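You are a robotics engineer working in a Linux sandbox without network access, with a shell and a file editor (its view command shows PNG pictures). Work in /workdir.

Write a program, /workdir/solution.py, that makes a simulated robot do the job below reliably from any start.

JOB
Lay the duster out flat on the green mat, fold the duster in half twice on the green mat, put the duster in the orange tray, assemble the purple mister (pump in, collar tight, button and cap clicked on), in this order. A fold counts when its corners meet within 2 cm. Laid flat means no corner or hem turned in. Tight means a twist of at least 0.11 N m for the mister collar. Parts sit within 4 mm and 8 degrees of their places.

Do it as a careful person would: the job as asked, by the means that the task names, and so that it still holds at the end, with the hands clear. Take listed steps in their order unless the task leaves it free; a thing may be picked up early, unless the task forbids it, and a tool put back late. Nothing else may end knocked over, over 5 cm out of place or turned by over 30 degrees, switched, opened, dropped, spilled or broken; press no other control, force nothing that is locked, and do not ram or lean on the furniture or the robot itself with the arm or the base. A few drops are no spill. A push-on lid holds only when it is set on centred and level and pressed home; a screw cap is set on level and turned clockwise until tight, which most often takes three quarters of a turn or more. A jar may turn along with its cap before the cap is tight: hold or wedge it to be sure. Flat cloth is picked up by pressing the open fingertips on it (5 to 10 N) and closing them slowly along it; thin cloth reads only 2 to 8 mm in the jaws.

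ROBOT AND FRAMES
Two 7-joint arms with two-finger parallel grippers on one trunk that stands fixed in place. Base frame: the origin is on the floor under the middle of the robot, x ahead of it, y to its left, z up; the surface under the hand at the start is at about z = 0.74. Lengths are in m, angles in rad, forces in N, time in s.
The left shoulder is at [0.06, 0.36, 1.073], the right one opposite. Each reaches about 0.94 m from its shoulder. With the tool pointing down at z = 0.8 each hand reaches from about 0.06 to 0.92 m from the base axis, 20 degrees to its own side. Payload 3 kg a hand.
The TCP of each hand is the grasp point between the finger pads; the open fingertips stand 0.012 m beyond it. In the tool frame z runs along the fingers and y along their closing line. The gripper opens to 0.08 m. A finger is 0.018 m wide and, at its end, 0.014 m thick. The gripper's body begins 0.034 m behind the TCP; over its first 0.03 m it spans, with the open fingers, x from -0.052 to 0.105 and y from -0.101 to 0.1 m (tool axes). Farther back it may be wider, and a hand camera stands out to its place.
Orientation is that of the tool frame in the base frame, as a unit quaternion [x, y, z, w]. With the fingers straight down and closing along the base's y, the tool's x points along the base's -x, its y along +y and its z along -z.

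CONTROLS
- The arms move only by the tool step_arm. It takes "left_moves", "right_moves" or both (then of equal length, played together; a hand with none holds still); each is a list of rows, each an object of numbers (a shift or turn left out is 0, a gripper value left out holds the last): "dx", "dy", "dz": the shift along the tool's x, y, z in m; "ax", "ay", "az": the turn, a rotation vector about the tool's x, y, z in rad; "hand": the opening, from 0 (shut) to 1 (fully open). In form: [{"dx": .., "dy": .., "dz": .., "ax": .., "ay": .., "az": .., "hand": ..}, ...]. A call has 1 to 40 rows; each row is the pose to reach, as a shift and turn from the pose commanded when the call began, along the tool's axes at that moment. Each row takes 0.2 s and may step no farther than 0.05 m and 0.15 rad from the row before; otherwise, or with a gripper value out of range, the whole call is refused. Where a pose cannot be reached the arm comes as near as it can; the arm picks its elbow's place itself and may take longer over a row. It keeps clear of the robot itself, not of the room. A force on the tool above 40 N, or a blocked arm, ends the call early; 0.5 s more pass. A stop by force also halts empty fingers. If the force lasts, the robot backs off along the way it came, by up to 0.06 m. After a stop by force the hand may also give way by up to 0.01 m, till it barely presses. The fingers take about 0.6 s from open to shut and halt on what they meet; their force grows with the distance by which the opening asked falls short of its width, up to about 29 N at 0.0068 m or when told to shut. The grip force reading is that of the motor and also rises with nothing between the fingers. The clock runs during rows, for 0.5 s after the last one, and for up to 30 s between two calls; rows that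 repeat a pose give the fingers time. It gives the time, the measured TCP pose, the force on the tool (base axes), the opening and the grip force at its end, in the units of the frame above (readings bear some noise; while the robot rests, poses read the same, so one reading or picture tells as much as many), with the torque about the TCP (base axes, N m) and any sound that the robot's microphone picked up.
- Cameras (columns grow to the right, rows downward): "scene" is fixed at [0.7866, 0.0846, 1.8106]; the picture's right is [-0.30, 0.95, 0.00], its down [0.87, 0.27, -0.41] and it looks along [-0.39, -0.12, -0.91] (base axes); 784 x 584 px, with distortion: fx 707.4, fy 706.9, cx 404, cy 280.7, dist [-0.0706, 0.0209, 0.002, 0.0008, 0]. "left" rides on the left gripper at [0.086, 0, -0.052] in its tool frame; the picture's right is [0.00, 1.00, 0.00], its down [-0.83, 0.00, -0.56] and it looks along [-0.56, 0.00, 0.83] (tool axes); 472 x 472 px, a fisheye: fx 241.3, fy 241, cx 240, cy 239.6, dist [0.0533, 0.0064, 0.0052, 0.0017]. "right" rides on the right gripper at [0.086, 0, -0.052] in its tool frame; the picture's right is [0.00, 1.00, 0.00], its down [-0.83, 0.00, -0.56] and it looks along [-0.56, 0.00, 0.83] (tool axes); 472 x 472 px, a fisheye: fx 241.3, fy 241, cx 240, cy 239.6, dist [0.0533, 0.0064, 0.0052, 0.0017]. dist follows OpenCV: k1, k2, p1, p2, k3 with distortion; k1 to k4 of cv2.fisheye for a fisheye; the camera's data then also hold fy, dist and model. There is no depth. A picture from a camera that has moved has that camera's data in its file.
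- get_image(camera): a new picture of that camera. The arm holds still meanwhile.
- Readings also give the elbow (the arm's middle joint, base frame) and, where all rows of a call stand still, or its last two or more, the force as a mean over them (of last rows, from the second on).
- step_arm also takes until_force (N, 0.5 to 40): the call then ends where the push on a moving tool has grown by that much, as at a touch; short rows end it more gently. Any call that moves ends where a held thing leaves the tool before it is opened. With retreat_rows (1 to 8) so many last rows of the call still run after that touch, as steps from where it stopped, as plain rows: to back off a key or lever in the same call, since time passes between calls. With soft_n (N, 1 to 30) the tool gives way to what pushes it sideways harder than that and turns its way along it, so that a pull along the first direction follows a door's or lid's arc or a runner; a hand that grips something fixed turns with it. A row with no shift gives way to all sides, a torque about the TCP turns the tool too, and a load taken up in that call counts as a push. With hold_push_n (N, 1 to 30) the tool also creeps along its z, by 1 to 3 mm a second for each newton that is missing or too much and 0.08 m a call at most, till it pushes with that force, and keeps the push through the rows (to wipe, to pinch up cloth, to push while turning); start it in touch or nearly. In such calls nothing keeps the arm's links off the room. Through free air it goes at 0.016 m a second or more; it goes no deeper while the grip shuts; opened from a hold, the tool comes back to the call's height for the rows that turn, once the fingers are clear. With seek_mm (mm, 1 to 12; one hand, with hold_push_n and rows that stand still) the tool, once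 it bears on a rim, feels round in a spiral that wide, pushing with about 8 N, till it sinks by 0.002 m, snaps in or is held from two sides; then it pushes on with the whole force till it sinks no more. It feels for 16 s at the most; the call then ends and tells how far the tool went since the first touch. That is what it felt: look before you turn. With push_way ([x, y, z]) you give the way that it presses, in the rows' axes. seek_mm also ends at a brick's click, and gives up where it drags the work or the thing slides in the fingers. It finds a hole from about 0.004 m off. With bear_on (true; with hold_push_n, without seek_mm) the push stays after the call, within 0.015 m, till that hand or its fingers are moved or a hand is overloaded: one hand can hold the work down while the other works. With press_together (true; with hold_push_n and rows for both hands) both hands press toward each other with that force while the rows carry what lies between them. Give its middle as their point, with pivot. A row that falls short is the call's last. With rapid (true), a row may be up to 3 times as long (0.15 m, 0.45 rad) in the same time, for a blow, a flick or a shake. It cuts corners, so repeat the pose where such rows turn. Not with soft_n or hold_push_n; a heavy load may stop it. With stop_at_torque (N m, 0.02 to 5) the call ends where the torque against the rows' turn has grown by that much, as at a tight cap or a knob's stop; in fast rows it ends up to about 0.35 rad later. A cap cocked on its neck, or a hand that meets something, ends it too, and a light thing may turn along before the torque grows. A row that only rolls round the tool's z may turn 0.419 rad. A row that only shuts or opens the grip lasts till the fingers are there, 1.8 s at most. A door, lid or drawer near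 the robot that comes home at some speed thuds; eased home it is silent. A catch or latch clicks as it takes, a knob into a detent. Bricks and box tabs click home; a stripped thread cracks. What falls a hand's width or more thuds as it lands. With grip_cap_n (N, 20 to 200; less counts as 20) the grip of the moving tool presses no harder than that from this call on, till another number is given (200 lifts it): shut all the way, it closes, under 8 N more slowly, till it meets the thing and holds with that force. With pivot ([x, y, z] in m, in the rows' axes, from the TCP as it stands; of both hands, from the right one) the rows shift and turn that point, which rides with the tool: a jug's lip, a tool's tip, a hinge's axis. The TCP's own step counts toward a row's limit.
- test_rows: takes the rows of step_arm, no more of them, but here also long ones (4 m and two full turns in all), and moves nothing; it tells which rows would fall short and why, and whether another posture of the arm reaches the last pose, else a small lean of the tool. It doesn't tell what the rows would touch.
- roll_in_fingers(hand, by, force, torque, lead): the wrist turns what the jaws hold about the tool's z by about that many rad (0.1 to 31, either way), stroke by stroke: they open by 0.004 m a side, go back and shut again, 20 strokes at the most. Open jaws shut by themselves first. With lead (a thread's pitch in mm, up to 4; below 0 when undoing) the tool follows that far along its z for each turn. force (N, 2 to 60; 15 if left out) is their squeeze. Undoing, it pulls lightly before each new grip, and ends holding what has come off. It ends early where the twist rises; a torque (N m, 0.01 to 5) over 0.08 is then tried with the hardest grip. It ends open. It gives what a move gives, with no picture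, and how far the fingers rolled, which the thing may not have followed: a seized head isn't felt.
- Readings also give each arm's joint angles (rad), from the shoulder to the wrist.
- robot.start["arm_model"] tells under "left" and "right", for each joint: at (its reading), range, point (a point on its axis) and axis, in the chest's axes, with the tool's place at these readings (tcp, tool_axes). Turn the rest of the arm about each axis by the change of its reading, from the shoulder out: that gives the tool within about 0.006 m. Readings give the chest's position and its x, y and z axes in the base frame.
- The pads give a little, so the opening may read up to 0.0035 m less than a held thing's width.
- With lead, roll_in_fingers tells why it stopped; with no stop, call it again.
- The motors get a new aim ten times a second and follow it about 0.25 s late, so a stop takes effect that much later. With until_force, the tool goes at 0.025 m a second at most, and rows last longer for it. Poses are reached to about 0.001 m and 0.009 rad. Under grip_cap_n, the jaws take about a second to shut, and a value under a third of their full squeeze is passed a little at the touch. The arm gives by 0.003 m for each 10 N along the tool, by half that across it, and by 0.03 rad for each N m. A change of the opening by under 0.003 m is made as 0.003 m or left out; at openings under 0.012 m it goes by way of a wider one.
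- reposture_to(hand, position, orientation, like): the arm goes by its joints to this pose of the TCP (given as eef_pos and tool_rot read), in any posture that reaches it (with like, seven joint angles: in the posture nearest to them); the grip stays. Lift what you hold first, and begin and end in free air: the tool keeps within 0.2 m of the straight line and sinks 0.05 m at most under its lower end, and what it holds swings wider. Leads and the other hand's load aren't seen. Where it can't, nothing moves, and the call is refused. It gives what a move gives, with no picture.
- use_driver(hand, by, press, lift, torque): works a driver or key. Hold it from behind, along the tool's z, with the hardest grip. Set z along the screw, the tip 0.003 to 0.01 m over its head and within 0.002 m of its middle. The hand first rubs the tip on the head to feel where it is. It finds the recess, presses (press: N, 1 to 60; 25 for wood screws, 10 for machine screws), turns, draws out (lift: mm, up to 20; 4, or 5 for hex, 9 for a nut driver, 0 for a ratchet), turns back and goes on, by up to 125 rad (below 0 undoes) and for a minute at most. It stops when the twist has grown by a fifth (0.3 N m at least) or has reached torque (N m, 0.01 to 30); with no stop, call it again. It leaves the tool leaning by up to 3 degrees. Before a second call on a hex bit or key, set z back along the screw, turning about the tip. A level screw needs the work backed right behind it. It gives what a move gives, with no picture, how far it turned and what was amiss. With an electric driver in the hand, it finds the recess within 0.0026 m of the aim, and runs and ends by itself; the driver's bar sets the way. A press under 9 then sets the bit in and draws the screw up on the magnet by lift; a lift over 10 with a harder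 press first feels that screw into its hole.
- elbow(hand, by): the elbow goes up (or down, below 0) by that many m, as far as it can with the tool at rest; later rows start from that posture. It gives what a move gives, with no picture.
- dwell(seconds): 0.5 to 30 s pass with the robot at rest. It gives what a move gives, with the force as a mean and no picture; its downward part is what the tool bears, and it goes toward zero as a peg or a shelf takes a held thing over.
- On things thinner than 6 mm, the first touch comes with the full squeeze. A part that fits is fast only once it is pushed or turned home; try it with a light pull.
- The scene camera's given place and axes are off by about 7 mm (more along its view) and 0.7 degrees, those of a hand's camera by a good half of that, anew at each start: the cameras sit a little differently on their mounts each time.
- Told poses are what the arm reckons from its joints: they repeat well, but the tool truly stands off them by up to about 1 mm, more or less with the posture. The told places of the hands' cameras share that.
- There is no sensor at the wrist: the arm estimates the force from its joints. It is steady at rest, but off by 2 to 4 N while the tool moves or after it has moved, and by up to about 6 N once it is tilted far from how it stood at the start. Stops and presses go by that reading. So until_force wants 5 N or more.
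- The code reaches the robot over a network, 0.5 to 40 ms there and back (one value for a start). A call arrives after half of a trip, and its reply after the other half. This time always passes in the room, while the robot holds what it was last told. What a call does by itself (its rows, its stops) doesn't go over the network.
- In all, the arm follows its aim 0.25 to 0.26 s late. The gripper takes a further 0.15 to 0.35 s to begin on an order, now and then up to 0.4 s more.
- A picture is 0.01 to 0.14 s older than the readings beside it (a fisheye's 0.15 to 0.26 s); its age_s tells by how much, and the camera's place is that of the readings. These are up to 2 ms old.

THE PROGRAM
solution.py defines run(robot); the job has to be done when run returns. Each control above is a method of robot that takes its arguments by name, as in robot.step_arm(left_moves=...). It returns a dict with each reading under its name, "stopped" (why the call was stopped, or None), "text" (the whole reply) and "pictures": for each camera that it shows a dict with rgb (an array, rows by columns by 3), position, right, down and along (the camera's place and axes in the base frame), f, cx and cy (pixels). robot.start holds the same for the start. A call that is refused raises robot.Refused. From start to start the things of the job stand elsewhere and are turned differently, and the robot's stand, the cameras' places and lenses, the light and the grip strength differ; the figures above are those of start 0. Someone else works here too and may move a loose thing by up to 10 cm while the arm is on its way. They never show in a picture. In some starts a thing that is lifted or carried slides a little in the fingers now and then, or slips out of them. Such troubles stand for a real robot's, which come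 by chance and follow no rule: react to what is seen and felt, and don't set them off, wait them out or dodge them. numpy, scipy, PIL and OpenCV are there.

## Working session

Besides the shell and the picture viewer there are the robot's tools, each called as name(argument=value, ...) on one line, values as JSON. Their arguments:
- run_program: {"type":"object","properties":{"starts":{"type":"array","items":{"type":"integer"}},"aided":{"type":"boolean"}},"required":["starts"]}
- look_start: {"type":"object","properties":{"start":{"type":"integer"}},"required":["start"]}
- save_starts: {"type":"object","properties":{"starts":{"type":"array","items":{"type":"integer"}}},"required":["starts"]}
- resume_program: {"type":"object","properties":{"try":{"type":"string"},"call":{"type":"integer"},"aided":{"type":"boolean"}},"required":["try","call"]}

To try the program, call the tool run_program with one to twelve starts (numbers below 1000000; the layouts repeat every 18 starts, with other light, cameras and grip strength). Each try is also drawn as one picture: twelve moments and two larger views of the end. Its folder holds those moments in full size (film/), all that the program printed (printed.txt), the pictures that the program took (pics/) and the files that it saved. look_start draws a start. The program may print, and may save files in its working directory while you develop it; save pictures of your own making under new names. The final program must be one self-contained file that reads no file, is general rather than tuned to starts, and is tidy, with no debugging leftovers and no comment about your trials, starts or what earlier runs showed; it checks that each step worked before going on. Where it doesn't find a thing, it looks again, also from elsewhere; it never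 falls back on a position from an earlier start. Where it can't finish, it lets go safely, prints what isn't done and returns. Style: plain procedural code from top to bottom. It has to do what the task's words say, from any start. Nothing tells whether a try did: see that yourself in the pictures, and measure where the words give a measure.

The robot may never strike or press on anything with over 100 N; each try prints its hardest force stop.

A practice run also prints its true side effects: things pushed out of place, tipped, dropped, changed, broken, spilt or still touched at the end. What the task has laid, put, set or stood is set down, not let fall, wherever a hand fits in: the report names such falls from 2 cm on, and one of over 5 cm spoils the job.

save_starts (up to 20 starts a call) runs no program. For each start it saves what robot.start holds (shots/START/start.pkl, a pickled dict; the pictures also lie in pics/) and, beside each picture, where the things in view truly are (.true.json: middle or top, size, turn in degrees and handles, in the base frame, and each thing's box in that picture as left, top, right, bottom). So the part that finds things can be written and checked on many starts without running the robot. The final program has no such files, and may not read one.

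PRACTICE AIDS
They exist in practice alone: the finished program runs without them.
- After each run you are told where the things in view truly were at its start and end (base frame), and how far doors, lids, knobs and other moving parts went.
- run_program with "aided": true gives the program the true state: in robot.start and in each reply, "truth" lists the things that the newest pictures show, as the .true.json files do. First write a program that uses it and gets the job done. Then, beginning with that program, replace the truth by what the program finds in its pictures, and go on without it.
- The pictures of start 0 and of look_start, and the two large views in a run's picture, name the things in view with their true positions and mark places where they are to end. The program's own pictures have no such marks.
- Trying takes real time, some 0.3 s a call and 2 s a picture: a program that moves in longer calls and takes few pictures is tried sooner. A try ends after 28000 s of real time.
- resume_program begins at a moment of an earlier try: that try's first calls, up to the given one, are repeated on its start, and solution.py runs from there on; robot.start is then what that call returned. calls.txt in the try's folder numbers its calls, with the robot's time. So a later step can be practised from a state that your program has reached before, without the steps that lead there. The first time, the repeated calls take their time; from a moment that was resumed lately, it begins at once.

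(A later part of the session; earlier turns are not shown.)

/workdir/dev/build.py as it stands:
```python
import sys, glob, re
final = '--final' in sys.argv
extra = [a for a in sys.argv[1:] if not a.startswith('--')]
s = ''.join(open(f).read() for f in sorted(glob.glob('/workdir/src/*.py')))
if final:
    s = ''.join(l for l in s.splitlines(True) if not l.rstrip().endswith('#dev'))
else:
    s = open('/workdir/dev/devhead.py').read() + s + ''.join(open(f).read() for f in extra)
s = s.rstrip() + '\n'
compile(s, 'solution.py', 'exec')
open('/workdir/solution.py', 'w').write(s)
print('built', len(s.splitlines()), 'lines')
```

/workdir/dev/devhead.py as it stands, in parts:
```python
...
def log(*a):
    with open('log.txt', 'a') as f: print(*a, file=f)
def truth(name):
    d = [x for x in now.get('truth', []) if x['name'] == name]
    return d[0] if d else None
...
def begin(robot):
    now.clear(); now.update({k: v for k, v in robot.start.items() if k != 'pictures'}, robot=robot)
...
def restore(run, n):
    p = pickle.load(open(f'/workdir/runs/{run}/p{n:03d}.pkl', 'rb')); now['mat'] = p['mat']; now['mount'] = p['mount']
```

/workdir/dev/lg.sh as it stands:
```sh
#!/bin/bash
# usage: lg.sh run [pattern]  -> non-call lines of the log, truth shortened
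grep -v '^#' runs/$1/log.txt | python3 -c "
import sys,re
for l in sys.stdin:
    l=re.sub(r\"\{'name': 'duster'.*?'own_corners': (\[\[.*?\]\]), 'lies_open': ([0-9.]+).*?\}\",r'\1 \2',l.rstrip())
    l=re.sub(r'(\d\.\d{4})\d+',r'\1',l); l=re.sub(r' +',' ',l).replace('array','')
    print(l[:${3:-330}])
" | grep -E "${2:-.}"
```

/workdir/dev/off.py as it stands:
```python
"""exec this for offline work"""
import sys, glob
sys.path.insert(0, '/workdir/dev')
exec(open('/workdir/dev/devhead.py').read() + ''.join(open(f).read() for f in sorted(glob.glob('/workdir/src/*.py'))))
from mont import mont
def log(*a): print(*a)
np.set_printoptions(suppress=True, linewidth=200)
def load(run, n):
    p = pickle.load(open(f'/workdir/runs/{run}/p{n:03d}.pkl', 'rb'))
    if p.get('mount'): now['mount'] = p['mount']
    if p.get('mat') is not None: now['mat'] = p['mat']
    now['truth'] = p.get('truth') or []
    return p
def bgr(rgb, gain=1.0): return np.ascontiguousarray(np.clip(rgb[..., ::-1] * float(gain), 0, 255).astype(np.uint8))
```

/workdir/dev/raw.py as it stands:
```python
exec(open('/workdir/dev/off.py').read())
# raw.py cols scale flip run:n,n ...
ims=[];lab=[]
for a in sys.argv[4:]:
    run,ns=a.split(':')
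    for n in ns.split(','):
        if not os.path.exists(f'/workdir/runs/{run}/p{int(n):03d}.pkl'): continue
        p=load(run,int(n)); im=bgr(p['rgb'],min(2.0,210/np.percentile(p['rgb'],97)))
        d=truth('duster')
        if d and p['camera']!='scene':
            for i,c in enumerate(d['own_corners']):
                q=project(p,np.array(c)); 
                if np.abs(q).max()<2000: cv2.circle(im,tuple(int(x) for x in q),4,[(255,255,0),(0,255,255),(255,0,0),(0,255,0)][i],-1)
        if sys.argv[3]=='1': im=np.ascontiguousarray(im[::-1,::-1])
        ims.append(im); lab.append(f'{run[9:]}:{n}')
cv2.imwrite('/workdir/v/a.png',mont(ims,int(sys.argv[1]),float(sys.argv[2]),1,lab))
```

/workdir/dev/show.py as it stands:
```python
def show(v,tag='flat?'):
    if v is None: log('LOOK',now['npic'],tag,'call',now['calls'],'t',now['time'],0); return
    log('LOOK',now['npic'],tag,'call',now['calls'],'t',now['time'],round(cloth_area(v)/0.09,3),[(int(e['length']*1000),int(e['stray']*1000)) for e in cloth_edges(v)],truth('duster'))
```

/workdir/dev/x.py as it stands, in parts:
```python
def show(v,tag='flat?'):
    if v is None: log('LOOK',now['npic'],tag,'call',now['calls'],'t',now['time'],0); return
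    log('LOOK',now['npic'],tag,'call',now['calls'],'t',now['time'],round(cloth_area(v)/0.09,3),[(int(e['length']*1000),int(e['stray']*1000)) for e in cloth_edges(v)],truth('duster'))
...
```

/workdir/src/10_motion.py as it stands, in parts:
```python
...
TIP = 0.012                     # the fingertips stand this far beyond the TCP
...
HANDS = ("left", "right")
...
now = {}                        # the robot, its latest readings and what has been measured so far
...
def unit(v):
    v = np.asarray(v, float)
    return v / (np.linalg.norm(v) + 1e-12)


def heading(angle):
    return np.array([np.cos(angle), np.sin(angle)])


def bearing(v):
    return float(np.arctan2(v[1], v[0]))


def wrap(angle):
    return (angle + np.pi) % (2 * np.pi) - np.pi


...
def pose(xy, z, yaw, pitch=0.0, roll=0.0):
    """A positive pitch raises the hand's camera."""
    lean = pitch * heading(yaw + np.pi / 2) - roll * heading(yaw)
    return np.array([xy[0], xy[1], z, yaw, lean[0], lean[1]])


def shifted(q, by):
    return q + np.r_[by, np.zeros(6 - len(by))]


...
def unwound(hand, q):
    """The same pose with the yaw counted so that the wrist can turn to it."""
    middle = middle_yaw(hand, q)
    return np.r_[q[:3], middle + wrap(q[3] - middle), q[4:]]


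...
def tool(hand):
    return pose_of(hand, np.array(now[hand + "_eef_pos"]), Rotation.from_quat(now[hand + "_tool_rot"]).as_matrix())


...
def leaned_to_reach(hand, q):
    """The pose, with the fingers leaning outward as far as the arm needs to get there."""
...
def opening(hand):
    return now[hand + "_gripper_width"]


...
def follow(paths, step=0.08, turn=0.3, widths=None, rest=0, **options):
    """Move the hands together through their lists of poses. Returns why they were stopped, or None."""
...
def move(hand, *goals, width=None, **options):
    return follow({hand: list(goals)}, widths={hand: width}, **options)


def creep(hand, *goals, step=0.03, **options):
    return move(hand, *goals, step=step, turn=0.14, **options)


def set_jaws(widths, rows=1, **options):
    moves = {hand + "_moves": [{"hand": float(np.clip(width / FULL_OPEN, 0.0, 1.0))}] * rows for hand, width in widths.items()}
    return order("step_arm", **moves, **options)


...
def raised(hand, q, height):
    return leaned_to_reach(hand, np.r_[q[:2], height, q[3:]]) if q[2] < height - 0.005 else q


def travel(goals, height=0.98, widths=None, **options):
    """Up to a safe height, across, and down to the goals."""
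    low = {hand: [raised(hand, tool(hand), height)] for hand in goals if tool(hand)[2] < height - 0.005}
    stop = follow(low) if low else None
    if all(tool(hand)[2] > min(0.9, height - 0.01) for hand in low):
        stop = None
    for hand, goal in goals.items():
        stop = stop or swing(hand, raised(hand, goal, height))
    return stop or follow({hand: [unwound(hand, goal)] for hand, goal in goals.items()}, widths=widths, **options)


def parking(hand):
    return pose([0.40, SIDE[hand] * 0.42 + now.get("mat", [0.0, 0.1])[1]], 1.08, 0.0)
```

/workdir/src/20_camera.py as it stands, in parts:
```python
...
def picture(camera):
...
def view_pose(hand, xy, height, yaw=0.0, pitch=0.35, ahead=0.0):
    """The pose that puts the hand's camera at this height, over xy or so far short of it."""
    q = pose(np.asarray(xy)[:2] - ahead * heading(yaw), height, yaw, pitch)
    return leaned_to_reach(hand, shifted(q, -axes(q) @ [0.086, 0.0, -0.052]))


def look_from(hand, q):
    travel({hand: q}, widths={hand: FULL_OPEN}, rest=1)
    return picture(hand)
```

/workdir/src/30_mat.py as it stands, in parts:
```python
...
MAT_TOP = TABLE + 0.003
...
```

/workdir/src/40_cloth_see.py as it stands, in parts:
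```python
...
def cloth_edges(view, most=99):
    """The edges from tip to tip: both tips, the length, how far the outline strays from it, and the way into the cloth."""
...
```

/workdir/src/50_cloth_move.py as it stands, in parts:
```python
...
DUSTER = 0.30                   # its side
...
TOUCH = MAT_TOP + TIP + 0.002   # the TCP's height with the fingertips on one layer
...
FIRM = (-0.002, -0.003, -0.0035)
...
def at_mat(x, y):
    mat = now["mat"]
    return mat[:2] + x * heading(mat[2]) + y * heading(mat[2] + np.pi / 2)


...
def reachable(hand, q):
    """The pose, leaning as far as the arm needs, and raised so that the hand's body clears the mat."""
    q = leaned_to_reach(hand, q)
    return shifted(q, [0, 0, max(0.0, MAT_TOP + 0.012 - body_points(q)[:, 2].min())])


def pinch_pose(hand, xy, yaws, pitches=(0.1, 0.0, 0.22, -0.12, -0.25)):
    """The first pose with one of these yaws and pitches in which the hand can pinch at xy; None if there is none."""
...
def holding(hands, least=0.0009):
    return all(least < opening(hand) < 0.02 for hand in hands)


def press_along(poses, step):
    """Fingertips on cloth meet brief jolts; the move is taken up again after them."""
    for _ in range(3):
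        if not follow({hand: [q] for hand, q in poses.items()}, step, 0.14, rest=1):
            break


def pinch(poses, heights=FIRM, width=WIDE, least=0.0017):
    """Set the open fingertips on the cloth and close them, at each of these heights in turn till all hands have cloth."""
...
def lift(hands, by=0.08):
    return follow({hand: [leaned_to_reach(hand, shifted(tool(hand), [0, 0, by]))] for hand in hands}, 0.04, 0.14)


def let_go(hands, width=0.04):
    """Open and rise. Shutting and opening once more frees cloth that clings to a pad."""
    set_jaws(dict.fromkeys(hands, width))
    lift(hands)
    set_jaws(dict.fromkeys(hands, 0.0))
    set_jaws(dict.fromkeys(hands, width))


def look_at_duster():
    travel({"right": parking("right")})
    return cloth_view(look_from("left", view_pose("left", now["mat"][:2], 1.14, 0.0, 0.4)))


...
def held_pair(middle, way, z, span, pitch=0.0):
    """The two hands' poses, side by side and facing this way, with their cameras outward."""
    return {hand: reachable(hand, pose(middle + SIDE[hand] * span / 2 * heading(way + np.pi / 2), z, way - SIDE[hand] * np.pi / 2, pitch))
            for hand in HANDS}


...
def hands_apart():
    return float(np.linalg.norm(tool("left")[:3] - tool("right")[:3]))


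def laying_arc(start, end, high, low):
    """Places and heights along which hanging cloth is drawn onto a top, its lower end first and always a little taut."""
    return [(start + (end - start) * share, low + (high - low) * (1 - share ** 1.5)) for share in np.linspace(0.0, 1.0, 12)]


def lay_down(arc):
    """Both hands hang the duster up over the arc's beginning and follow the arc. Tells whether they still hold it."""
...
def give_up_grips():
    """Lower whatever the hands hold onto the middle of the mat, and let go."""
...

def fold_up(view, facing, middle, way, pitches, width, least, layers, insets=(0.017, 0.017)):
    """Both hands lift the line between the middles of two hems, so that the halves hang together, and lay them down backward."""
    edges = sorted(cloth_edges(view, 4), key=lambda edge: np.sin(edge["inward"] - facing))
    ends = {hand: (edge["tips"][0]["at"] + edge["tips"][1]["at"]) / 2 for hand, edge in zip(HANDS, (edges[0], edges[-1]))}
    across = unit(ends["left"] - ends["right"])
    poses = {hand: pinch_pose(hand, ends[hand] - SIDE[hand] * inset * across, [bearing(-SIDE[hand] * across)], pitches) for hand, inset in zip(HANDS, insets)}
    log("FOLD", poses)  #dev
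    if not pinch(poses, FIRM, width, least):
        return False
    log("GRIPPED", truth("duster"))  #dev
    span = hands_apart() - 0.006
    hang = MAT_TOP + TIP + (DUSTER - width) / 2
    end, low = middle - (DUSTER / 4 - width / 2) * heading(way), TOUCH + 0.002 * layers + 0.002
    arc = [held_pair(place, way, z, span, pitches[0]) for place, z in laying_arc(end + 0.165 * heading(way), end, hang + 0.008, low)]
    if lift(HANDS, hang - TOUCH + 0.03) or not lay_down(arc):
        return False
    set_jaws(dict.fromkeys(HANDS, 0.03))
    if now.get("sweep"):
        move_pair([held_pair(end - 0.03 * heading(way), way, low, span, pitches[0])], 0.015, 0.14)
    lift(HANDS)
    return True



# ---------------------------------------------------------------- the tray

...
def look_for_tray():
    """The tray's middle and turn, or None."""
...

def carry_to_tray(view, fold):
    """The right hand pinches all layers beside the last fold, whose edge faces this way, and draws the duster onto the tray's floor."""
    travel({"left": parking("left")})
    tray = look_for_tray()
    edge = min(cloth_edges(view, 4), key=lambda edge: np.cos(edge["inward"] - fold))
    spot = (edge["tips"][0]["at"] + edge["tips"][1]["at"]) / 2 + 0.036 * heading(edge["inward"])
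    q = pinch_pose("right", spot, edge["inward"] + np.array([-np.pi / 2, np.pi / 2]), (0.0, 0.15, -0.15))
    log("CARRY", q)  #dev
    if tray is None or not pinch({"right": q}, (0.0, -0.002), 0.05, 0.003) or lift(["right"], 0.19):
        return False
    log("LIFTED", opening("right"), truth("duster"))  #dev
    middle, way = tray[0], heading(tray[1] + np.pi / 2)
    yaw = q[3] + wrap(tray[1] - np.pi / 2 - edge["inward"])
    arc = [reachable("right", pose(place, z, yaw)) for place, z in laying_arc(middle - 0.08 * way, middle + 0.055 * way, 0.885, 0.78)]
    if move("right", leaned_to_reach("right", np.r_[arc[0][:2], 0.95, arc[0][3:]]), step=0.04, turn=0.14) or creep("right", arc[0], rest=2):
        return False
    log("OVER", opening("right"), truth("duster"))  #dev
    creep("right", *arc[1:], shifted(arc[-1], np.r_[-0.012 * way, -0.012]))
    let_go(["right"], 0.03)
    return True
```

View /workdir/v/a.png

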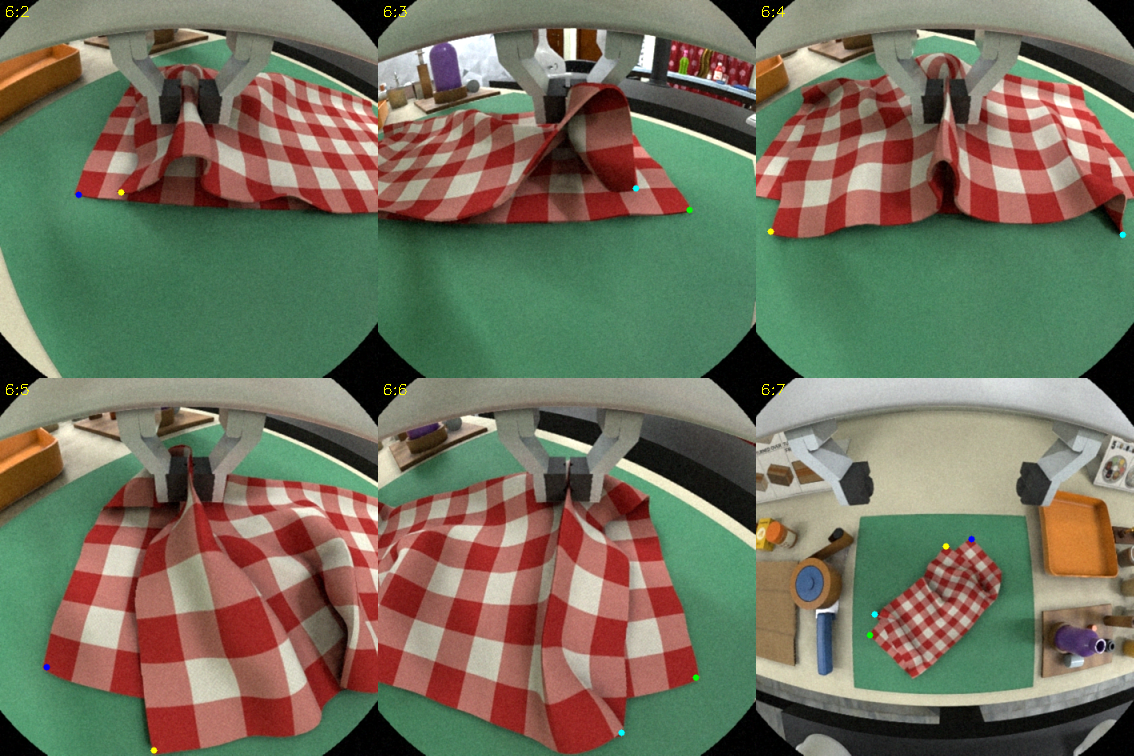

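```bash
cd /workdir; cat > dev/e21.py <<'E'
def corners(): return np.array(truth('duster')['own_corners'])
def run(robot):
    begin(robot); restore('026_start6',5); now['bottle']=at_mat(-0.085,-0.256)
    v=look_at_duster(); show(v,'fold1')
    es=cloth_edges(v,4); e=max(es,key=lambda e:e['length']); f=min(es,key=lambda x:np.cos(x['inward']-e['inward']))
    q=pose(at_mat(0.1,0.14),0.765,-0.8); travel({'left':q},0.86,{'left':0.05},rest=1)
    set_jaws({'left':0.05},3,hold_push_n=8); log('TRY bare',tool('left')[2],now['left_force'])
    for E,s,roll,w,gap,z in ((e,0.1,0.0,0.06,0.006,0.755),(e,-0.1,0.1,0.06,0.006,0.7555),(e,0.0,0.05,0.06,0.006,0.755),(f,0.07,0.0,0.06,0.006,0.755),(f,-0.07,0.08,0.06,0.006,0.7555)):
        mid=(E['tips'][0]['at']+E['tips'][1]['at'])/2; n=heading(E['inward']); t=heading(E['inward']+np.pi/2)
        sign=1 if E is e else -1
        q=unwound('left',pose(mid+s*t+(w/2-gap)*n,z,E['inward']+sign*np.pi/2,0.0,sign*roll))
        travel({'left':shifted(q,[0,0,0.03])},0.86,{'left':w},rest=1)
        creep('left',shifted(q,[0,0,0.012]))
        c0=corners()
        for _ in range(4):
            if opening('left')>0.014: press_along({'left':q},0.005)
            a=(tool('left')[2].round(4),now['left_force'][2])
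            if not set_jaws({'left':0.0})['stopped']: break
        b=(tool('left')[2].round(4),now['left_force'][2],opening('left'))
        creep('left',shifted(tool('left'),[0,0,0.03])); c2=corners(); w2=opening('left'); picture('left')
        creep('left',shifted(q,[0,0,0.012])); set_jaws({'left':w}); creep('left',shifted(q,[0,0,0.04]))
        log('TRY',s,roll,a,b,w2,'moved',(np.linalg.norm(c2-c0,axis=1)*1000).round())
    show(look_at_duster())
E
cat dev/show.py dev/e21.py > dev/x.py; python3 dev/build.py dev/x.py
```

```text
built 1029 lines
```

resume_program(try="026_start6", call=169, aided=true)

```text
start 6: the program ran to its end; ended at 309 s after 69 calls; force stops 0; side effects: none; picture: runs/029_start6/film.png
truly, at the start (base frame, m): duster middle [0.496, 0.126, 0.764], its own corners [[0.473, 0.079, 0.744], [0.434, 0.136, 0.754], [0.575, 0.151, 0.744], [0.564, 0.084, 0.745]], 19% lying open; green mat top [0.475, 0.068, 0.743], turned 90.0 degrees; duster tray top [0.623, -0.262, 0.744], turned -93.0 degrees; mister pump middle [0.409, -0.335, 0.817], turned -90.0 degrees; mister collar middle [0.35, -0.326, 0.76], turned -174.0 degrees; spray button middle [0.4, -0.274, 0.756], turned 136.0 degrees; mister cap middle [0.334, -0.216, 0.762], turned 87.0 degrees; coriander pot middle [0.485, -0.425, 0.767], turned 90.0 degrees; cumin pot middle [0.565, -0.425, 0.767], turned 90.0 degrees; salt pot middle [0.405, -0.425, 0.767], turned 90.0 degrees; spice spoon middle [0.636, -0.43, 0.779], turned -90.0 degrees; chilli pot middle [0.485, -0.507, 0.767], turned 90.0 degrees; pepper pot middle [0.405, -0.507, 0.767], turned 90.0 degrees; spice spoon middle [0.636, -0.5, 0.779], turned -90.0 degrees; turmeric pot middle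 [0.325, -0.425, 0.767], turned 90.0 degrees; mister bottle middle [0.39, -0.188, 0.81], turned -90.0 degrees
truly, at the end (base frame, m): duster middle [0.465, 0.08, 0.748], its own corners [[0.396, 0.222, 0.755], [0.614, 0.055, 0.747], [0.613, 0.046, 0.745], [0.406, 0.215, 0.744]], 45% lying open; green mat top [0.475, 0.068, 0.743], turned 90.0 degrees; duster tray top [0.623, -0.262, 0.744], turned -93.0 degrees; mister pump middle [0.409, -0.335, 0.817], turned -90.0 degrees; mister collar middle [0.35, -0.326, 0.76], turned -174.0 degrees; spray button middle [0.4, -0.274, 0.756], turned 136.0 degrees; mister cap middle [0.334, -0.216, 0.762], turned 85.0 degrees; salt pot middle [0.405, -0.425, 0.767], turned 90.0 degrees; mister bottle middle [0.39, -0.188, 0.81], turned -90.0 degrees; turmeric pot middle [0.325, -0.425, 0.767], turned 90.0 degrees; coriander pot middle [0.485, -0.425, 0.767], turned 90.0 degrees; mister board middle [0.375, -0.25, 0.786], turned -90.0 degrees; pepper pot middle [0.405, -0.507, 0.767], turned 90.0 degrees; cardamom pot middle [0.325, -0.507, 0.767], turned 90.0 degrees; chilli pot middle [0.485, -0.507, 0.767], turned 90.0 degrees; cumin pot middle [0.565, -0.425, 0.767], turned 90.0 degrees
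truly, parts that move: brown carton right top flap turns from 90 (shut) to 0 (open) degrees: -0 at the start, -0 to -0 on the way, -0 at the end; brown carton back top flap turns from 90 (shut) to 0 (open) degrees: 0 at the start, 0 to 0 on the way, 0 at the end; brown carton right wall turns from 90 (shut) to 0 (open) degrees: 2 at the start, 2 to 2 on the way, 2 at the end; brown carton back wall turns from 90 (shut) to 0 (open) degrees: 178 at the start, 178 to 178 on the way, 178 at the end
```

```bash
cd /workdir; dev/lg.sh 029_start6 'TRY' 420 | sed 's/np.float64//g'; python3 dev/raw.py 3 0.8 1 029_start6:2,3,4,5,6,7
```

```text
TRY bare 0.7595 [-0.5, 1.2, 0.9]
TRY 0.1 0.0 ((0.7569), 5.1) ((0.7573), 6.0, 0.0077) 0.0036 moved [ 7. 29. 43. 8.]
TRY -0.1 0.1 ((0.7593), 11.3) ((0.7572), 25.0, 0.0031) 0.0031 moved [36. 9. 5. 26.]
TRY 0.0 0.05 ((0.7584), 6.7) ((0.7582), 8.3, 0.0079) 0.0038 moved [4. 7. 4. 0.]
TRY 0.07 0.0 ((0.757), 2.3) ((0.757), 4.2, 0.0019) 0.0019 moved [31. 4. 1. 6.]
TRY -0.07 0.08 ((0.7586), 7.1) ((0.7568), 4.7, 0.0) 0.0 moved [1. 1. 0. 0.]
```

View /workdir/v/a.png

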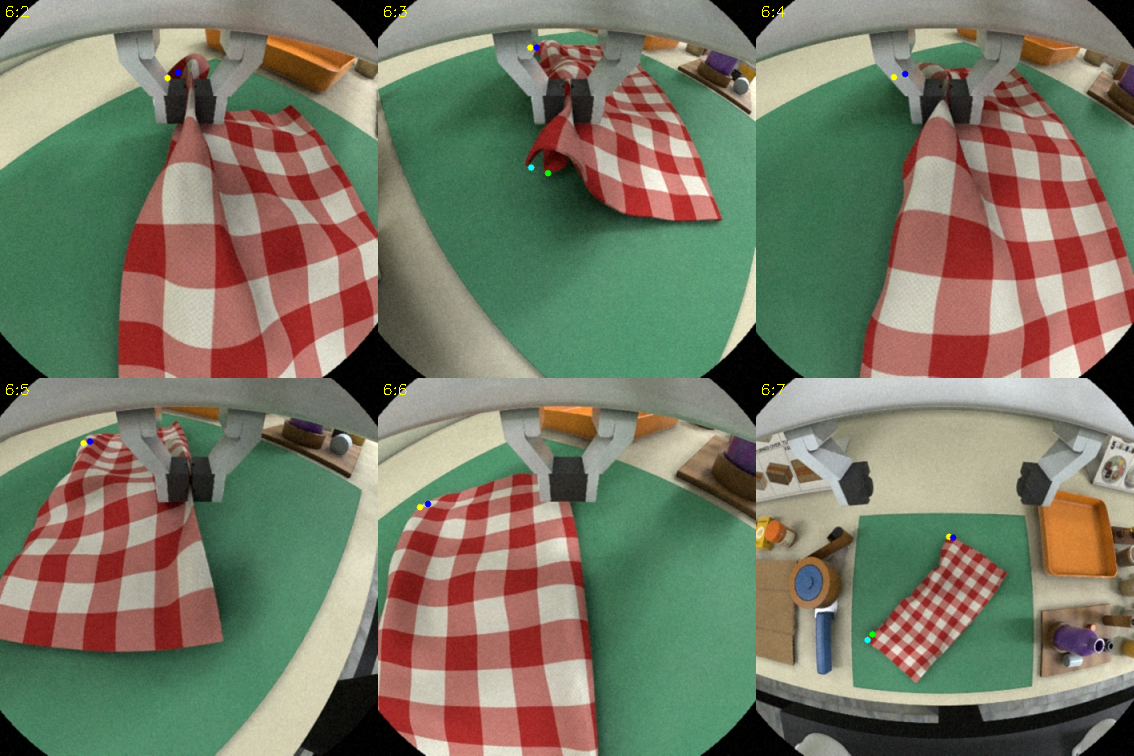

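```bash
cd /workdir; cat > dev/e22.py <<'E'
def corners(): return np.array(truth('duster')['own_corners'])
def run(robot):
    begin(robot); restore('026_start6',5); now['bottle']=at_mat(-0.085,-0.256)
    v=look_at_duster(); show(v,'fold1')
    es=cloth_edges(v,4); e=max(es,key=lambda e:e['length']); f=min(es,key=lambda x:np.cos(x['inward']-e['inward']))
    M,O=[(E['tips'][0]['at']+E['tips'][1]['at'])/2 for E in (e,f)]; n=unit(O-M)
    R=pinch_pose('right',O-0.013*n,[bearing(-n)],(-0.3,))
    L=pinch_pose('left',M-0.03*n,[bearing(n)],(-0.35,))
    travel({'left':shifted(L,[0,0,0.05])})
    pinch({'right':R},FIRM,0.056); picture('left')
    for h in (0.035,0.065,0.095):
        creep('right',shifted(R,[0,0,h])); picture('left'); log('TRY',h,opening('right'),corners())
    L2=pinch_pose('left',M+0.065*n,[bearing(n)],(-0.35,))
    log('TRY',creep('left',shifted(L2,[0,0,0.04]),shifted(L2,[0,0,0.006]),width=0.07)); picture('left'); set_jaws({'left':0.0}); picture('left')
    creep('left',shifted(L2,np.r_[-0.03*n,0.095])); picture('left'); log('TRY',opening('left'),opening('right'),corners())
    lift(HANDS,0.08); picture('left'); log('TRY',opening('left'),opening('right'),corners())
E
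cat dev/show.py dev/e22.py > dev/x.py; python3 dev/build.py dev/x.py
```

```text
built 1022 lines
```

resume_program(try="026_start6", call=169, aided=true)

```text
start 6: the program ran to its end; ended at 270 s after 27 calls; force stops 0; side effects: duster is still touched; picture: runs/030_start6/film.png
truly, at the start (base frame, m): duster middle [0.496, 0.126, 0.764], its own corners [[0.473, 0.079, 0.744], [0.434, 0.136, 0.754], [0.575, 0.151, 0.744], [0.564, 0.084, 0.745]], 19% lying open; green mat top [0.475, 0.068, 0.743], turned 90.0 degrees; duster tray top [0.623, -0.262, 0.744], turned -93.0 degrees; mister pump middle [0.409, -0.335, 0.817], turned -90.0 degrees; mister collar middle [0.35, -0.326, 0.76], turned -174.0 degrees; spray button middle [0.4, -0.274, 0.756], turned 136.0 degrees; mister cap middle [0.334, -0.216, 0.762], turned 87.0 degrees; coriander pot middle [0.485, -0.425, 0.767], turned 90.0 degrees; cumin pot middle [0.565, -0.425, 0.767], turned 90.0 degrees; salt pot middle [0.405, -0.425, 0.767], turned 90.0 degrees; spice spoon middle [0.636, -0.43, 0.779], turned -90.0 degrees; chilli pot middle [0.485, -0.507, 0.767], turned 90.0 degrees; pepper pot middle [0.405, -0.507, 0.767], turned 90.0 degrees; spice spoon middle [0.636, -0.5, 0.779], turned -90.0 degrees; turmeric pot middle [0.325, -0.425, 0.767], turned 90.0 degrees; mister bottle middle [0.39, -0.188, 0.81], turned -90.0 degrees
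truly, at the end (base frame, m): duster middle [0.466, 0.083, 0.896], its own corners [[0.464, 0.127, 0.836], [0.513, 0.076, 0.844], [0.495, 0.096, 0.823], [0.478, 0.115, 0.828]], 10% lying open; green mat top [0.475, 0.068, 0.743], turned 90.0 degrees; duster tray top [0.623, -0.262, 0.744], turned -93.0 degrees; mister pump middle [0.409, -0.335, 0.817], turned -90.0 degrees; mister collar middle [0.35, -0.326, 0.76], turned -174.0 degrees; spray button middle [0.4, -0.274, 0.756], turned 136.0 degrees; mister cap middle [0.334, -0.216, 0.762], turned 85.0 degrees; mister bottle middle [0.39, -0.188, 0.81], turned -90.0 degrees; blue tape gun middle [0.468, 0.334, 0.769], turned 0.0 degrees; mister board middle [0.375, -0.25, 0.786], turned -90.0 degrees; orange tray middle [0.623, -0.262, 0.757], turned -93.0 degrees; mango pickle tub middle [0.622, 0.467, 0.774], turned -90.0 degrees; brown carton right wall middle [0.435, 0.49, 0.744], turned to 2.0 degrees (shut 90.0, open 0.0)
truly, parts that move: brown carton right top flap turns from 90 (shut) to 0 (open) degrees: -0 at the start, -0 to -0 on the way, -0 at the end; brown carton right wall turns from 90 (shut) to 0 (open) degrees: 2 at the start, 2 to 2 on the way, 2 at the end; brown carton back top flap turns from 90 (shut) to 0 (open) degrees: 0 at the start, 0 to 0 on the way, 0 at the end; brown carton back wall turns from 90 (shut) to 0 (open) degrees: 178 at the start, 178 to 178 on the way, 178 at the end; brown carton right bottom flap turns from 90 (shut) to 0 (open) degrees: -0 at the start, -0 to -0 on the way, -0 at the end
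```

```bash
cd /workdir; grep -A3 -E '^(TRY|PINCH)' runs/030_start6/log.txt | grep -v '^#' | tr -d '\n' | sed 's/TRY/\nTRY/g; s/  */ /g; s/--//g'; python3 dev/raw.py 4 0.7 1 030_start6:2,3,4,5,6,7,8,9
```

```text
PINCH -0.002 [('right', 0.7576, 0.0036, 5.6)]
TRY 0.035 0.0036 [[0.4 0.219 0.745] [0.6 0.015 0.753] [0.604 0.005 0.744] [0.404 0.22 0.744]]
TRY 0.065 0.0034 [[0.4 0.201 0.745] [0.584 0.015 0.753] [0.588 0.004 0.744] [0.404 0.201 0.744]]
TRY 0.095 0.0034 [[0.404 0.176 0.745] [0.561 0.015 0.751] [0.563 0.004 0.744] [0.407 0.177 0.744]]
TRY None
TRY 0.0036 0.0034 [[0.459 0.13 0.758] [0.511 0.079 0.763] [0.496 0.098 0.744] [0.469 0.121 0.749]]
TRY 0.0036 0.0034 [[0.464 0.127 0.836] [0.513 0.075 0.844] [0.495 0.096 0.823] [0.478 0.115 0.828]]
```

View /workdir/v/a.png

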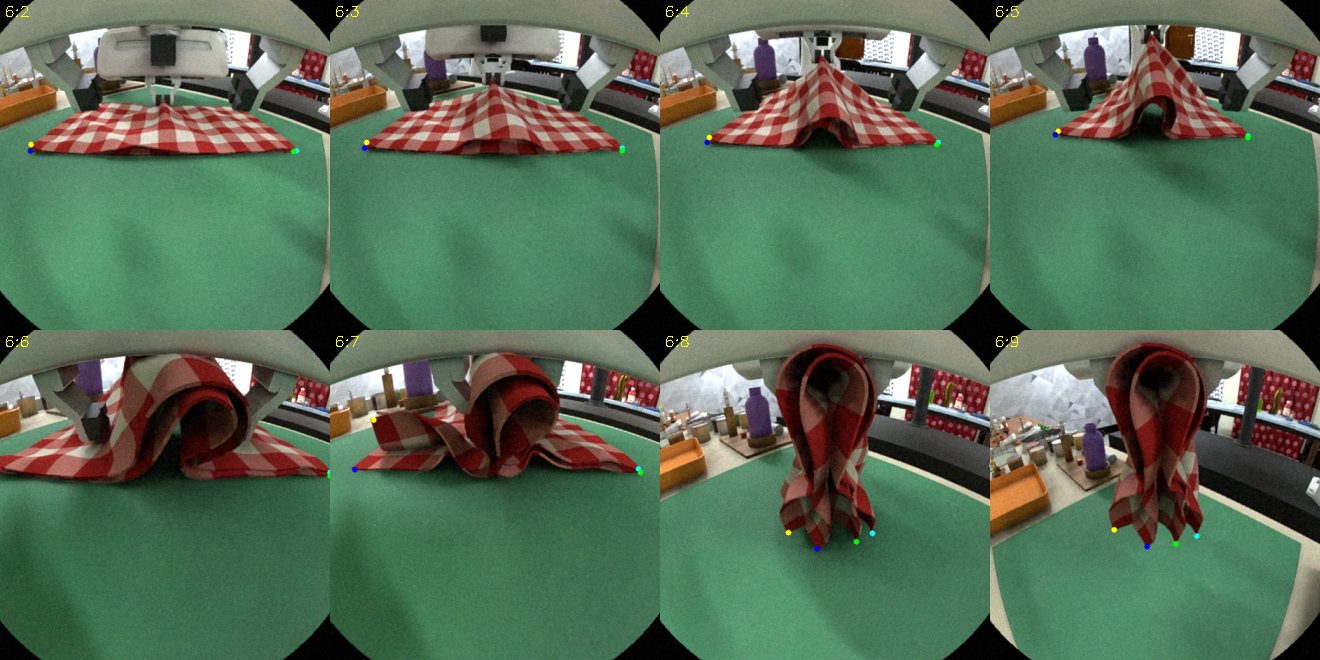

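```bash
cd /workdir; python3 - <<'E'
p='src/50_cloth_move.py'; s=open(p).read()
a=s.index('def fold_up'); b=s.index('# ---------------------------------------------------------------- the tray')
s=s[:a]+'''def middle_line(view, facing):
    """The middles of the duster's left and right edges, for one who faces this way, and the way from the right one to the left."""
    edges = sorted(cloth_edges(view, 4), key=lambda edge: np.sin(edge["inward"] - facing))
    left, right = ((edge["tips"][0]["at"] + edge["tips"][1]["at"]) / 2 for edge in (edges[0], edges[-1]))
    return left, right, unit(left - right)


def hang_and_lay_back(span, middle, way, pitch, layers):
    """The hands lift the line that they hold till the halves hang together, and lay these down by drawing back."""
    hang = MAT_TOP + TIP + DUSTER / 2 - 0.022
    end, low = middle - (DUSTER / 4 - 0.022) * heading(way), TOUCH + 0.002 * layers + 0.002
    arc = [held_pair(place, way, z, span, pitch) for place, z in laying_arc(end + 0.165 * heading(way), end, hang + 0.008, low)]
    if follow({hand: [np.r_[tool(hand)[:2], hang + 0.03, tool(hand)[3:]]] for hand in HANDS}, 0.04, 0.14) or not lay_down(arc):
        return False
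    let_go(HANDS, 0.03)
    return True


def fold_once(view):
    left, right, across = middle_line(view, 0.0)
    poses = {"left": pinch_pose("left", left - 0.017 * across, [bearing(-across)]),
             "right": pinch_pose("right", right + 0.017 * across, [bearing(across)])}
    return pinch(poses, FIRM, 0.045) and hang_and_lay_back(hands_apart() - 0.006, at_mat(-0.025, -0.005), np.pi / 4, 0.12, 2)


def fold_again(view):
    """A pinch takes the top layer only. So the right hand lifts the first fold, which raises a ridge of both layers for the left hand."""
    left, right, across = middle_line(view, -np.pi / 4)
    ridge = pinch_pose("left", left - 0.027 * across, [bearing(-across)], (-0.33,))
    fold = pinch_pose("right", right + 0.012 * across, [bearing(across)], (-0.3,))
    if ridge is None or travel({"left": shifted(ridge, [0, 0, 0.06])}, widths={"left": 0.07}) or not pinch({"right": fold}, FIRM, 0.045):
        return False
    if creep("right", shifted(fold, [0, 0, 0.072])) or creep("left", shifted(ridge, [0, 0, 0.01]), rest=1):
        return False
    if now.get("peek"): picture("left")  #dev
    set_jaws({"left": 0.0})
    if now.get("peek"): picture("left")  #dev
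    span = np.linalg.norm((ridge - fold)[:2]) - 0.003
    return holding(HANDS) and hang_and_lay_back(span, at_mat(0.0, 0.0), -np.pi / 4, -0.31, 4)


'''+s[b:]
a=s.index('def carry_to_tray')
s=s[:a]+'''def carry_to_tray(view):
    """The right hand scoops up an open edge with all its layers, and draws the duster onto the tray's floor."""
    travel({"left": parking("left")})
    tray = look_for_tray()
    edge = min(cloth_edges(view, 4), key=lambda edge: np.cos(edge["inward"] - np.pi / 4))
    spot = (edge["tips"][0]["at"] + edge["tips"][1]["at"]) / 2 + 0.02 * heading(edge["inward"])
    q = pinch_pose("right", spot, edge["inward"] + np.array([-np.pi / 2, np.pi / 2]), (0.0, 0.12, -0.12, 0.25))
    log("CARRY", q)  #dev
    if tray is None or not pinch({"right": q}, FIRM[:1], 0.054) or lift(["right"], 0.19):
        return False
    log("LIFTED", opening("right"), truth("duster"))  #dev
    if now.get("peek"): picture("right")  #dev
    middle, way = tray[0], heading(tray[1] + np.pi / 2)
    yaw = q[3] + wrap(tray[1] - np.pi / 2 - edge["inward"])
    arc = [reachable("right", pose(place, z, yaw)) for place, z in laying_arc(middle - 0.075 * way, middle + 0.05 * way, 0.875, 0.77)]
    if move("right", leaned_to_reach("right", np.r_[arc[0][:2], 0.95, arc[0][3:]]), step=0.04, turn=0.14) or creep("right", arc[0], rest=2):
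        return False
    log("OVER", opening("right"), truth("duster"))  #dev
    creep("right", *arc[1:])
    let_go(["right"], 0.03)
    return True

'''
open(p,'w').write(s)
E
cat > dev/e19.py <<'E'
def run(robot):
    begin(robot); restore('026_start6',5); now['bottle']=at_mat(-0.085,-0.256); now['peek']=1
    v=look_at_duster(); show(v,'fold1')
    if not fold_again(v):
        log('MISS fold2'); give_up_grips(); show(look_at_duster()); return
    v=look_at_duster(); show(v,'fold2')
    if not carry_to_tray(v): log('MISS carry')
    t=truth('duster tray')['top']
    p=look_from('right',view_pose('right',t,1.0,0.0,0.4,0.03)); log('TRAY',now['npic'],truth('duster'))
E
cat dev/show.py dev/e19.py > dev/x.py; python3 dev/build.py dev/x.py
```

```text
built 1033 lines
```

resume_program(try="026_start6", call=169, aided=true)

```text
start 6: the program ran to its end; ended at 267 s after 23 calls; force stops 0; side effects: none; picture: runs/031_start6/film.png
truly, at the start (base frame, m): duster middle [0.496, 0.126, 0.764], its own corners [[0.473, 0.079, 0.744], [0.434, 0.136, 0.754], [0.575, 0.151, 0.744], [0.564, 0.084, 0.745]], 19% lying open; green mat top [0.475, 0.068, 0.743], turned 90.0 degrees; duster tray top [0.623, -0.262, 0.744], turned -93.0 degrees; mister pump middle [0.409, -0.335, 0.817], turned -90.0 degrees; mister collar middle [0.35, -0.326, 0.76], turned -174.0 degrees; spray button middle [0.4, -0.274, 0.756], turned 136.0 degrees; mister cap middle [0.334, -0.216, 0.762], turned 87.0 degrees; coriander pot middle [0.485, -0.425, 0.767], turned 90.0 degrees; cumin pot middle [0.565, -0.425, 0.767], turned 90.0 degrees; salt pot middle [0.405, -0.425, 0.767], turned 90.0 degrees; spice spoon middle [0.636, -0.43, 0.779], turned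 -90.0 degrees; chilli pot middle [0.485, -0.507, 0.767], turned 90.0 degrees; pepper pot middle [0.405, -0.507, 0.767], turned 90.0 degrees; spice spoon middle [0.636, -0.5, 0.779], turned -90.0 degrees; turmeric pot middle [0.325, -0.425, 0.767], turned 90.0 degrees; mister bottle middle [0.39, -0.188, 0.81], turned -90.0 degrees
truly, at the end (base frame, m): duster middle [0.461, 0.074, 0.746], its own corners [[0.402, 0.23, 0.746], [0.608, 0.019, 0.753], [0.611, 0.008, 0.744], [0.406, 0.224, 0.744]], 50% lying open; green mat top [0.475, 0.068, 0.743], turned 90.0 degrees; duster tray top [0.623, -0.262, 0.744], turned -93.0 degrees; mister pump middle [0.409, -0.335, 0.817], turned -90.0 degrees; mister collar middle [0.35, -0.326, 0.76], turned -174.0 degrees; spray button middle [0.4, -0.274, 0.756], turned 136.0 degrees; mister cap middle [0.334, -0.216, 0.762], turned 85.0 degrees; salt pot middle [0.405, -0.425, 0.767], turned 90.0 degrees; mister bottle middle [0.39, -0.188, 0.81], turned -90.0 degrees; turmeric pot middle [0.325, -0.425, 0.767], turned 90.0 degrees; coriander pot middle [0.485, -0.425, 0.767], turned 90.0 degrees; mister board middle [0.375, -0.25, 0.786], turned -90.0 degrees; pepper pot middle [0.405, -0.507, 0.767], turned 90.0 degrees; cardamom pot middle [0.325, -0.507, 0.767], turned 90.0 degrees; chilli pot middle [0.485, -0.507, 0.767], turned 90.0 degrees; cumin pot middle [0.565, -0.425, 0.767], turned 90.0 degrees
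truly, parts that move: brown carton right top flap turns from 90 (shut) to 0 (open) degrees: -0 at the start, -0 to -0 on the way, -0 at the end; brown carton right wall turns from 90 (shut) to 0 (open) degrees: 2 at the start, 2 to 2 on the way, 2 at the end; brown carton right bottom flap turns from 90 (shut) to 0 (open) degrees: -0 at the start, -0 to -0 on the way, -0 at the end; brown carton back top flap turns from 90 (shut) to 0 (open) degrees: 0 at the start, 0 to 0 on the way, 0 at the end
```

```bash
cd /workdir; dev/lg.sh 031_start6 '.' 220 | grep -v '^ ' | tail -n +2; python3 dev/raw.py 4 0.7 1 031_start6:2,3,4,6,7,8,10,11
```

```text
REFUSED right [ 0.41 0.025 0.98 0.769 0.209 -0.216] [ 0.83 -0.06 0. 2.5 -0.05 0.4 0.1 ] it found no way there; nothing moved
NO POSTURE right [ 0.41 0.025 0.98 0.769 0.209 -0.216] [ 8.3117e-01 -5.5960e-02 1.2349e-03 2.4997e+00
MISS fold2
LOOK 2 flat? call 22 t 266.5 0.516 [(152, 3), (313, 9), (155, 2), (286, 9)] [[0.402, 0.23, 0.746], [0.608, 0.019, 0.753], [0.611, 0.008, 0.744], [0.406, 0.224, 0.744]] 0.5
```

View /workdir/v/a.png

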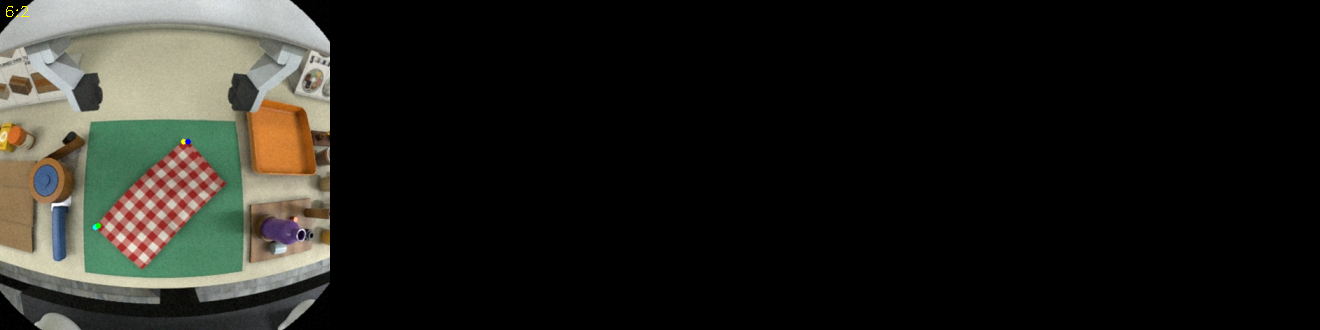

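```bash
cd /workdir; python3 - <<'E'
p='src/10_motion.py'; s=open(p).read()
s=s.replace('''    low = {hand: [raised(hand, tool(hand), height)] for hand in goals if tool(hand)[2] < height - 0.005}
''','''    far = {hand: q for hand, q in goals.items() if np.abs((unwound(hand, q) - tool(hand)) * [10, 10, 0, 1, 1, 1]).max() > 0.1}
    low = {hand: [raised(hand, tool(hand), height)] for hand in far if tool(hand)[2] < height - 0.005}
''').replace("    for hand, goal in goals.items():\n        stop = stop or swing","    for hand, goal in far.items():\n        stop = stop or swing")
open(p,'w').write(s)
p='src/50_cloth_move.py'; s=open(p).read()
s=s.replace('''    if ridge is None or travel({"left": shifted(ridge, [0, 0, 0.06])}, widths={"left": 0.07}) or not pinch({"right": fold}, FIRM, 0.045):
        return False
    if creep("right", shifted(fold, [0, 0, 0.072])) or creep("left", shifted(ridge, [0, 0, 0.01]), rest=1):
        return False
''','''    if ridge is None or fold is None:
        return False
    if travel({"left": shifted(ridge, np.r_[0.04 * across, 0.06]), "right": shifted(fold, [0, 0, 0.06])}, widths={"left": 0.07}):
        return False
    if not pinch({"right": fold}, FIRM, 0.045) or creep("right", shifted(fold, [0, 0, 0.072])):
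        return False
    if creep("left", shifted(ridge, [0, 0, 0.05]), shifted(ridge, [0, 0, 0.01]), rest=1):
        return False
''')
open(p,'w').write(s)
E
cat dev/show.py dev/e19.py > dev/x.py; python3 dev/build.py dev/x.py
```

```text
built 1038 lines
```

resume_program(try="026_start6", call=169, aided=true)

```text
start 6: the program ran to its end; ended at 317 s after 56 calls; force stops 0; side effects: none; picture: runs/032_start6/film.png
truly, at the start (base frame, m): duster middle [0.496, 0.126, 0.764], its own corners [[0.473, 0.079, 0.744], [0.434, 0.136, 0.754], [0.575, 0.151, 0.744], [0.564, 0.084, 0.745]], 19% lying open; green mat top [0.475, 0.068, 0.743], turned 90.0 degrees; duster tray top [0.623, -0.262, 0.744], turned -93.0 degrees; mister pump middle [0.409, -0.335, 0.817], turned -90.0 degrees; mister collar middle [0.35, -0.326, 0.76], turned -174.0 degrees; spray button middle [0.4, -0.274, 0.756], turned 136.0 degrees; mister cap middle [0.334, -0.216, 0.762], turned 87.0 degrees; coriander pot middle [0.485, -0.425, 0.767], turned 90.0 degrees; cumin pot middle [0.565, -0.425, 0.767], turned 90.0 degrees; salt pot middle [0.405, -0.425, 0.767], turned 90.0 degrees; spice spoon middle [0.636, -0.43, 0.779], turned -90.0 degrees; chilli pot middle [0.485, -0.507, 0.767], turned 90.0 degrees; pepper pot middle [0.405, -0.507, 0.767], turned 90.0 degrees; spice spoon middle [0.636, -0.5, 0.779], turned -90.0 degrees; turmeric pot middle [0.325, -0.425, 0.767], turned 90.0 degrees; mister bottle middle [0.39, -0.188, 0.81], turned -90.0 degrees
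truly, at the end (base frame, m): duster middle [0.596, -0.273, 0.762], its own corners [[0.65, -0.305, 0.745], [0.687, -0.198, 0.75], [0.693, -0.231, 0.745], [0.614, -0.337, 0.745]], 22% lying open; green mat top [0.475, 0.068, 0.743], turned 90.0 degrees; duster tray top [0.623, -0.262, 0.744], turned -93.0 degrees; mister pump middle [0.409, -0.335, 0.817], turned -90.0 degrees; mister collar middle [0.35, -0.326, 0.76], turned -174.0 degrees; spray button middle [0.4, -0.274, 0.756], turned 136.0 degrees; mister cap middle [0.334, -0.216, 0.762], turned 85.0 degrees; orange tray middle [0.623, -0.262, 0.757], turned -93.0 degrees; spice spoon middle [0.636, -0.43, 0.779], turned -90.0 degrees; cumin pot middle [0.565, -0.425, 0.767], turned 90.0 degrees; spoon rest middle [0.635, -0.465, 0.753], turned -90.0 degrees; spice spoon middle [0.636, -0.5, 0.779], turned -90.0 degrees; coriander pot middle [0.485, -0.425, 0.767], turned 90.0 degrees; mister bottle middle [0.39, -0.188, 0.81], turned -90.0 degrees; mister board middle [0.375, -0.25, 0.786], turned -90.0 degrees; salt pot middle [0.405, -0.425, 0.767], turned 90.0 degrees
truly, parts that move: brown carton right top flap turns from 90 (shut) to 0 (open) degrees: -0 at the start, -0 to -0 on the way, -0 at the end; brown carton right wall turns from 90 (shut) to 0 (open) degrees: 2 at the start, 2 to 2 on the way, 2 at the end; brown carton back top flap turns from 90 (shut) to 0 (open) degrees: 0 at the start, 0 to 0 on the way, 0 at the end; brown carton back wall turns from 90 (shut) to 0 (open) degrees: 178 at the start, 178 to 178 on the way, 178 at the end; brown carton right bottom flap turns from 90 (shut) to 0 (open) degrees: -0 at the start, -0 to -0 on the way, -0 at the end; brown carton back bottom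 flap turns from 90 (shut) to 0 (open) degrees: 0 at the start, 0 to 0 on the way, 0 at the end
```

```bash
cd /workdir; dev/lg.sh 032_start6 '.' 220 | grep -v '^ ' | tail -n +2; python3 dev/raw.py 4 0.7 1 032_start6:2,3,4,6,7,8,10,11
```

```text
PINCH -0.002 [('right', 0.7575, 0.0024, 5.2)]
READY None 0.0038 0.0024 [[0.594, 0.022, 0.769], [0.611, -0.01, 0.779], [0.607, 0.014, 0.76], [0.588, 0.02, 0.759]] 0.1
LAID None 0.0041 0.0024 [[0.553, 0.085, 0.744], [0.57, 0.108, 0.761], [0.576, 0.085, 0.744], [0.545, 0.072, 0.745]] 0.21
LOOK 8 fold2 call 33 t 280.7 0.246 [(151, 2), (152, 11), (152, 14), (145, 7)] [[0.553, 0.085, 0.744], [0.575, 0.104, 0.756], [0.578, 0.084, 0.744], [0.546, 0.071, 0.745]] 0.23
TRAYBOX 9 [ 0.6226 -0.2630] [0.2100 0.2063 0.2100 0.2063] {'name': 'duster tray', 'top': [0.623, -0.262, 0.744], 'size': [0.196, 0.196], 'yaw': -93.0}
CARRY [ 0.5192 0.1311 0.757 2.5426 0. -0. ]
PINCH -0.002 [('right', 0.7595, 0.0074, 9.8)]
LIFTED 0.0029 [[0.586, 0.14, 0.76], [0.572, 0.121, 0.954], [0.587, 0.12, 0.905], [0.584, 0.13, 0.754]] 0.1
OVER 0.0029 [[0.649, -0.306, 0.747], [0.668, -0.319, 0.883], [0.682, -0.313, 0.836], [0.628, -0.327, 0.745]] 0.15
TRAY 11 [[0.65, -0.305, 0.745], [0.687, -0.198, 0.75], [0.693, -0.231, 0.745], [0.614, -0.337, 0.745]] 0.22
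```

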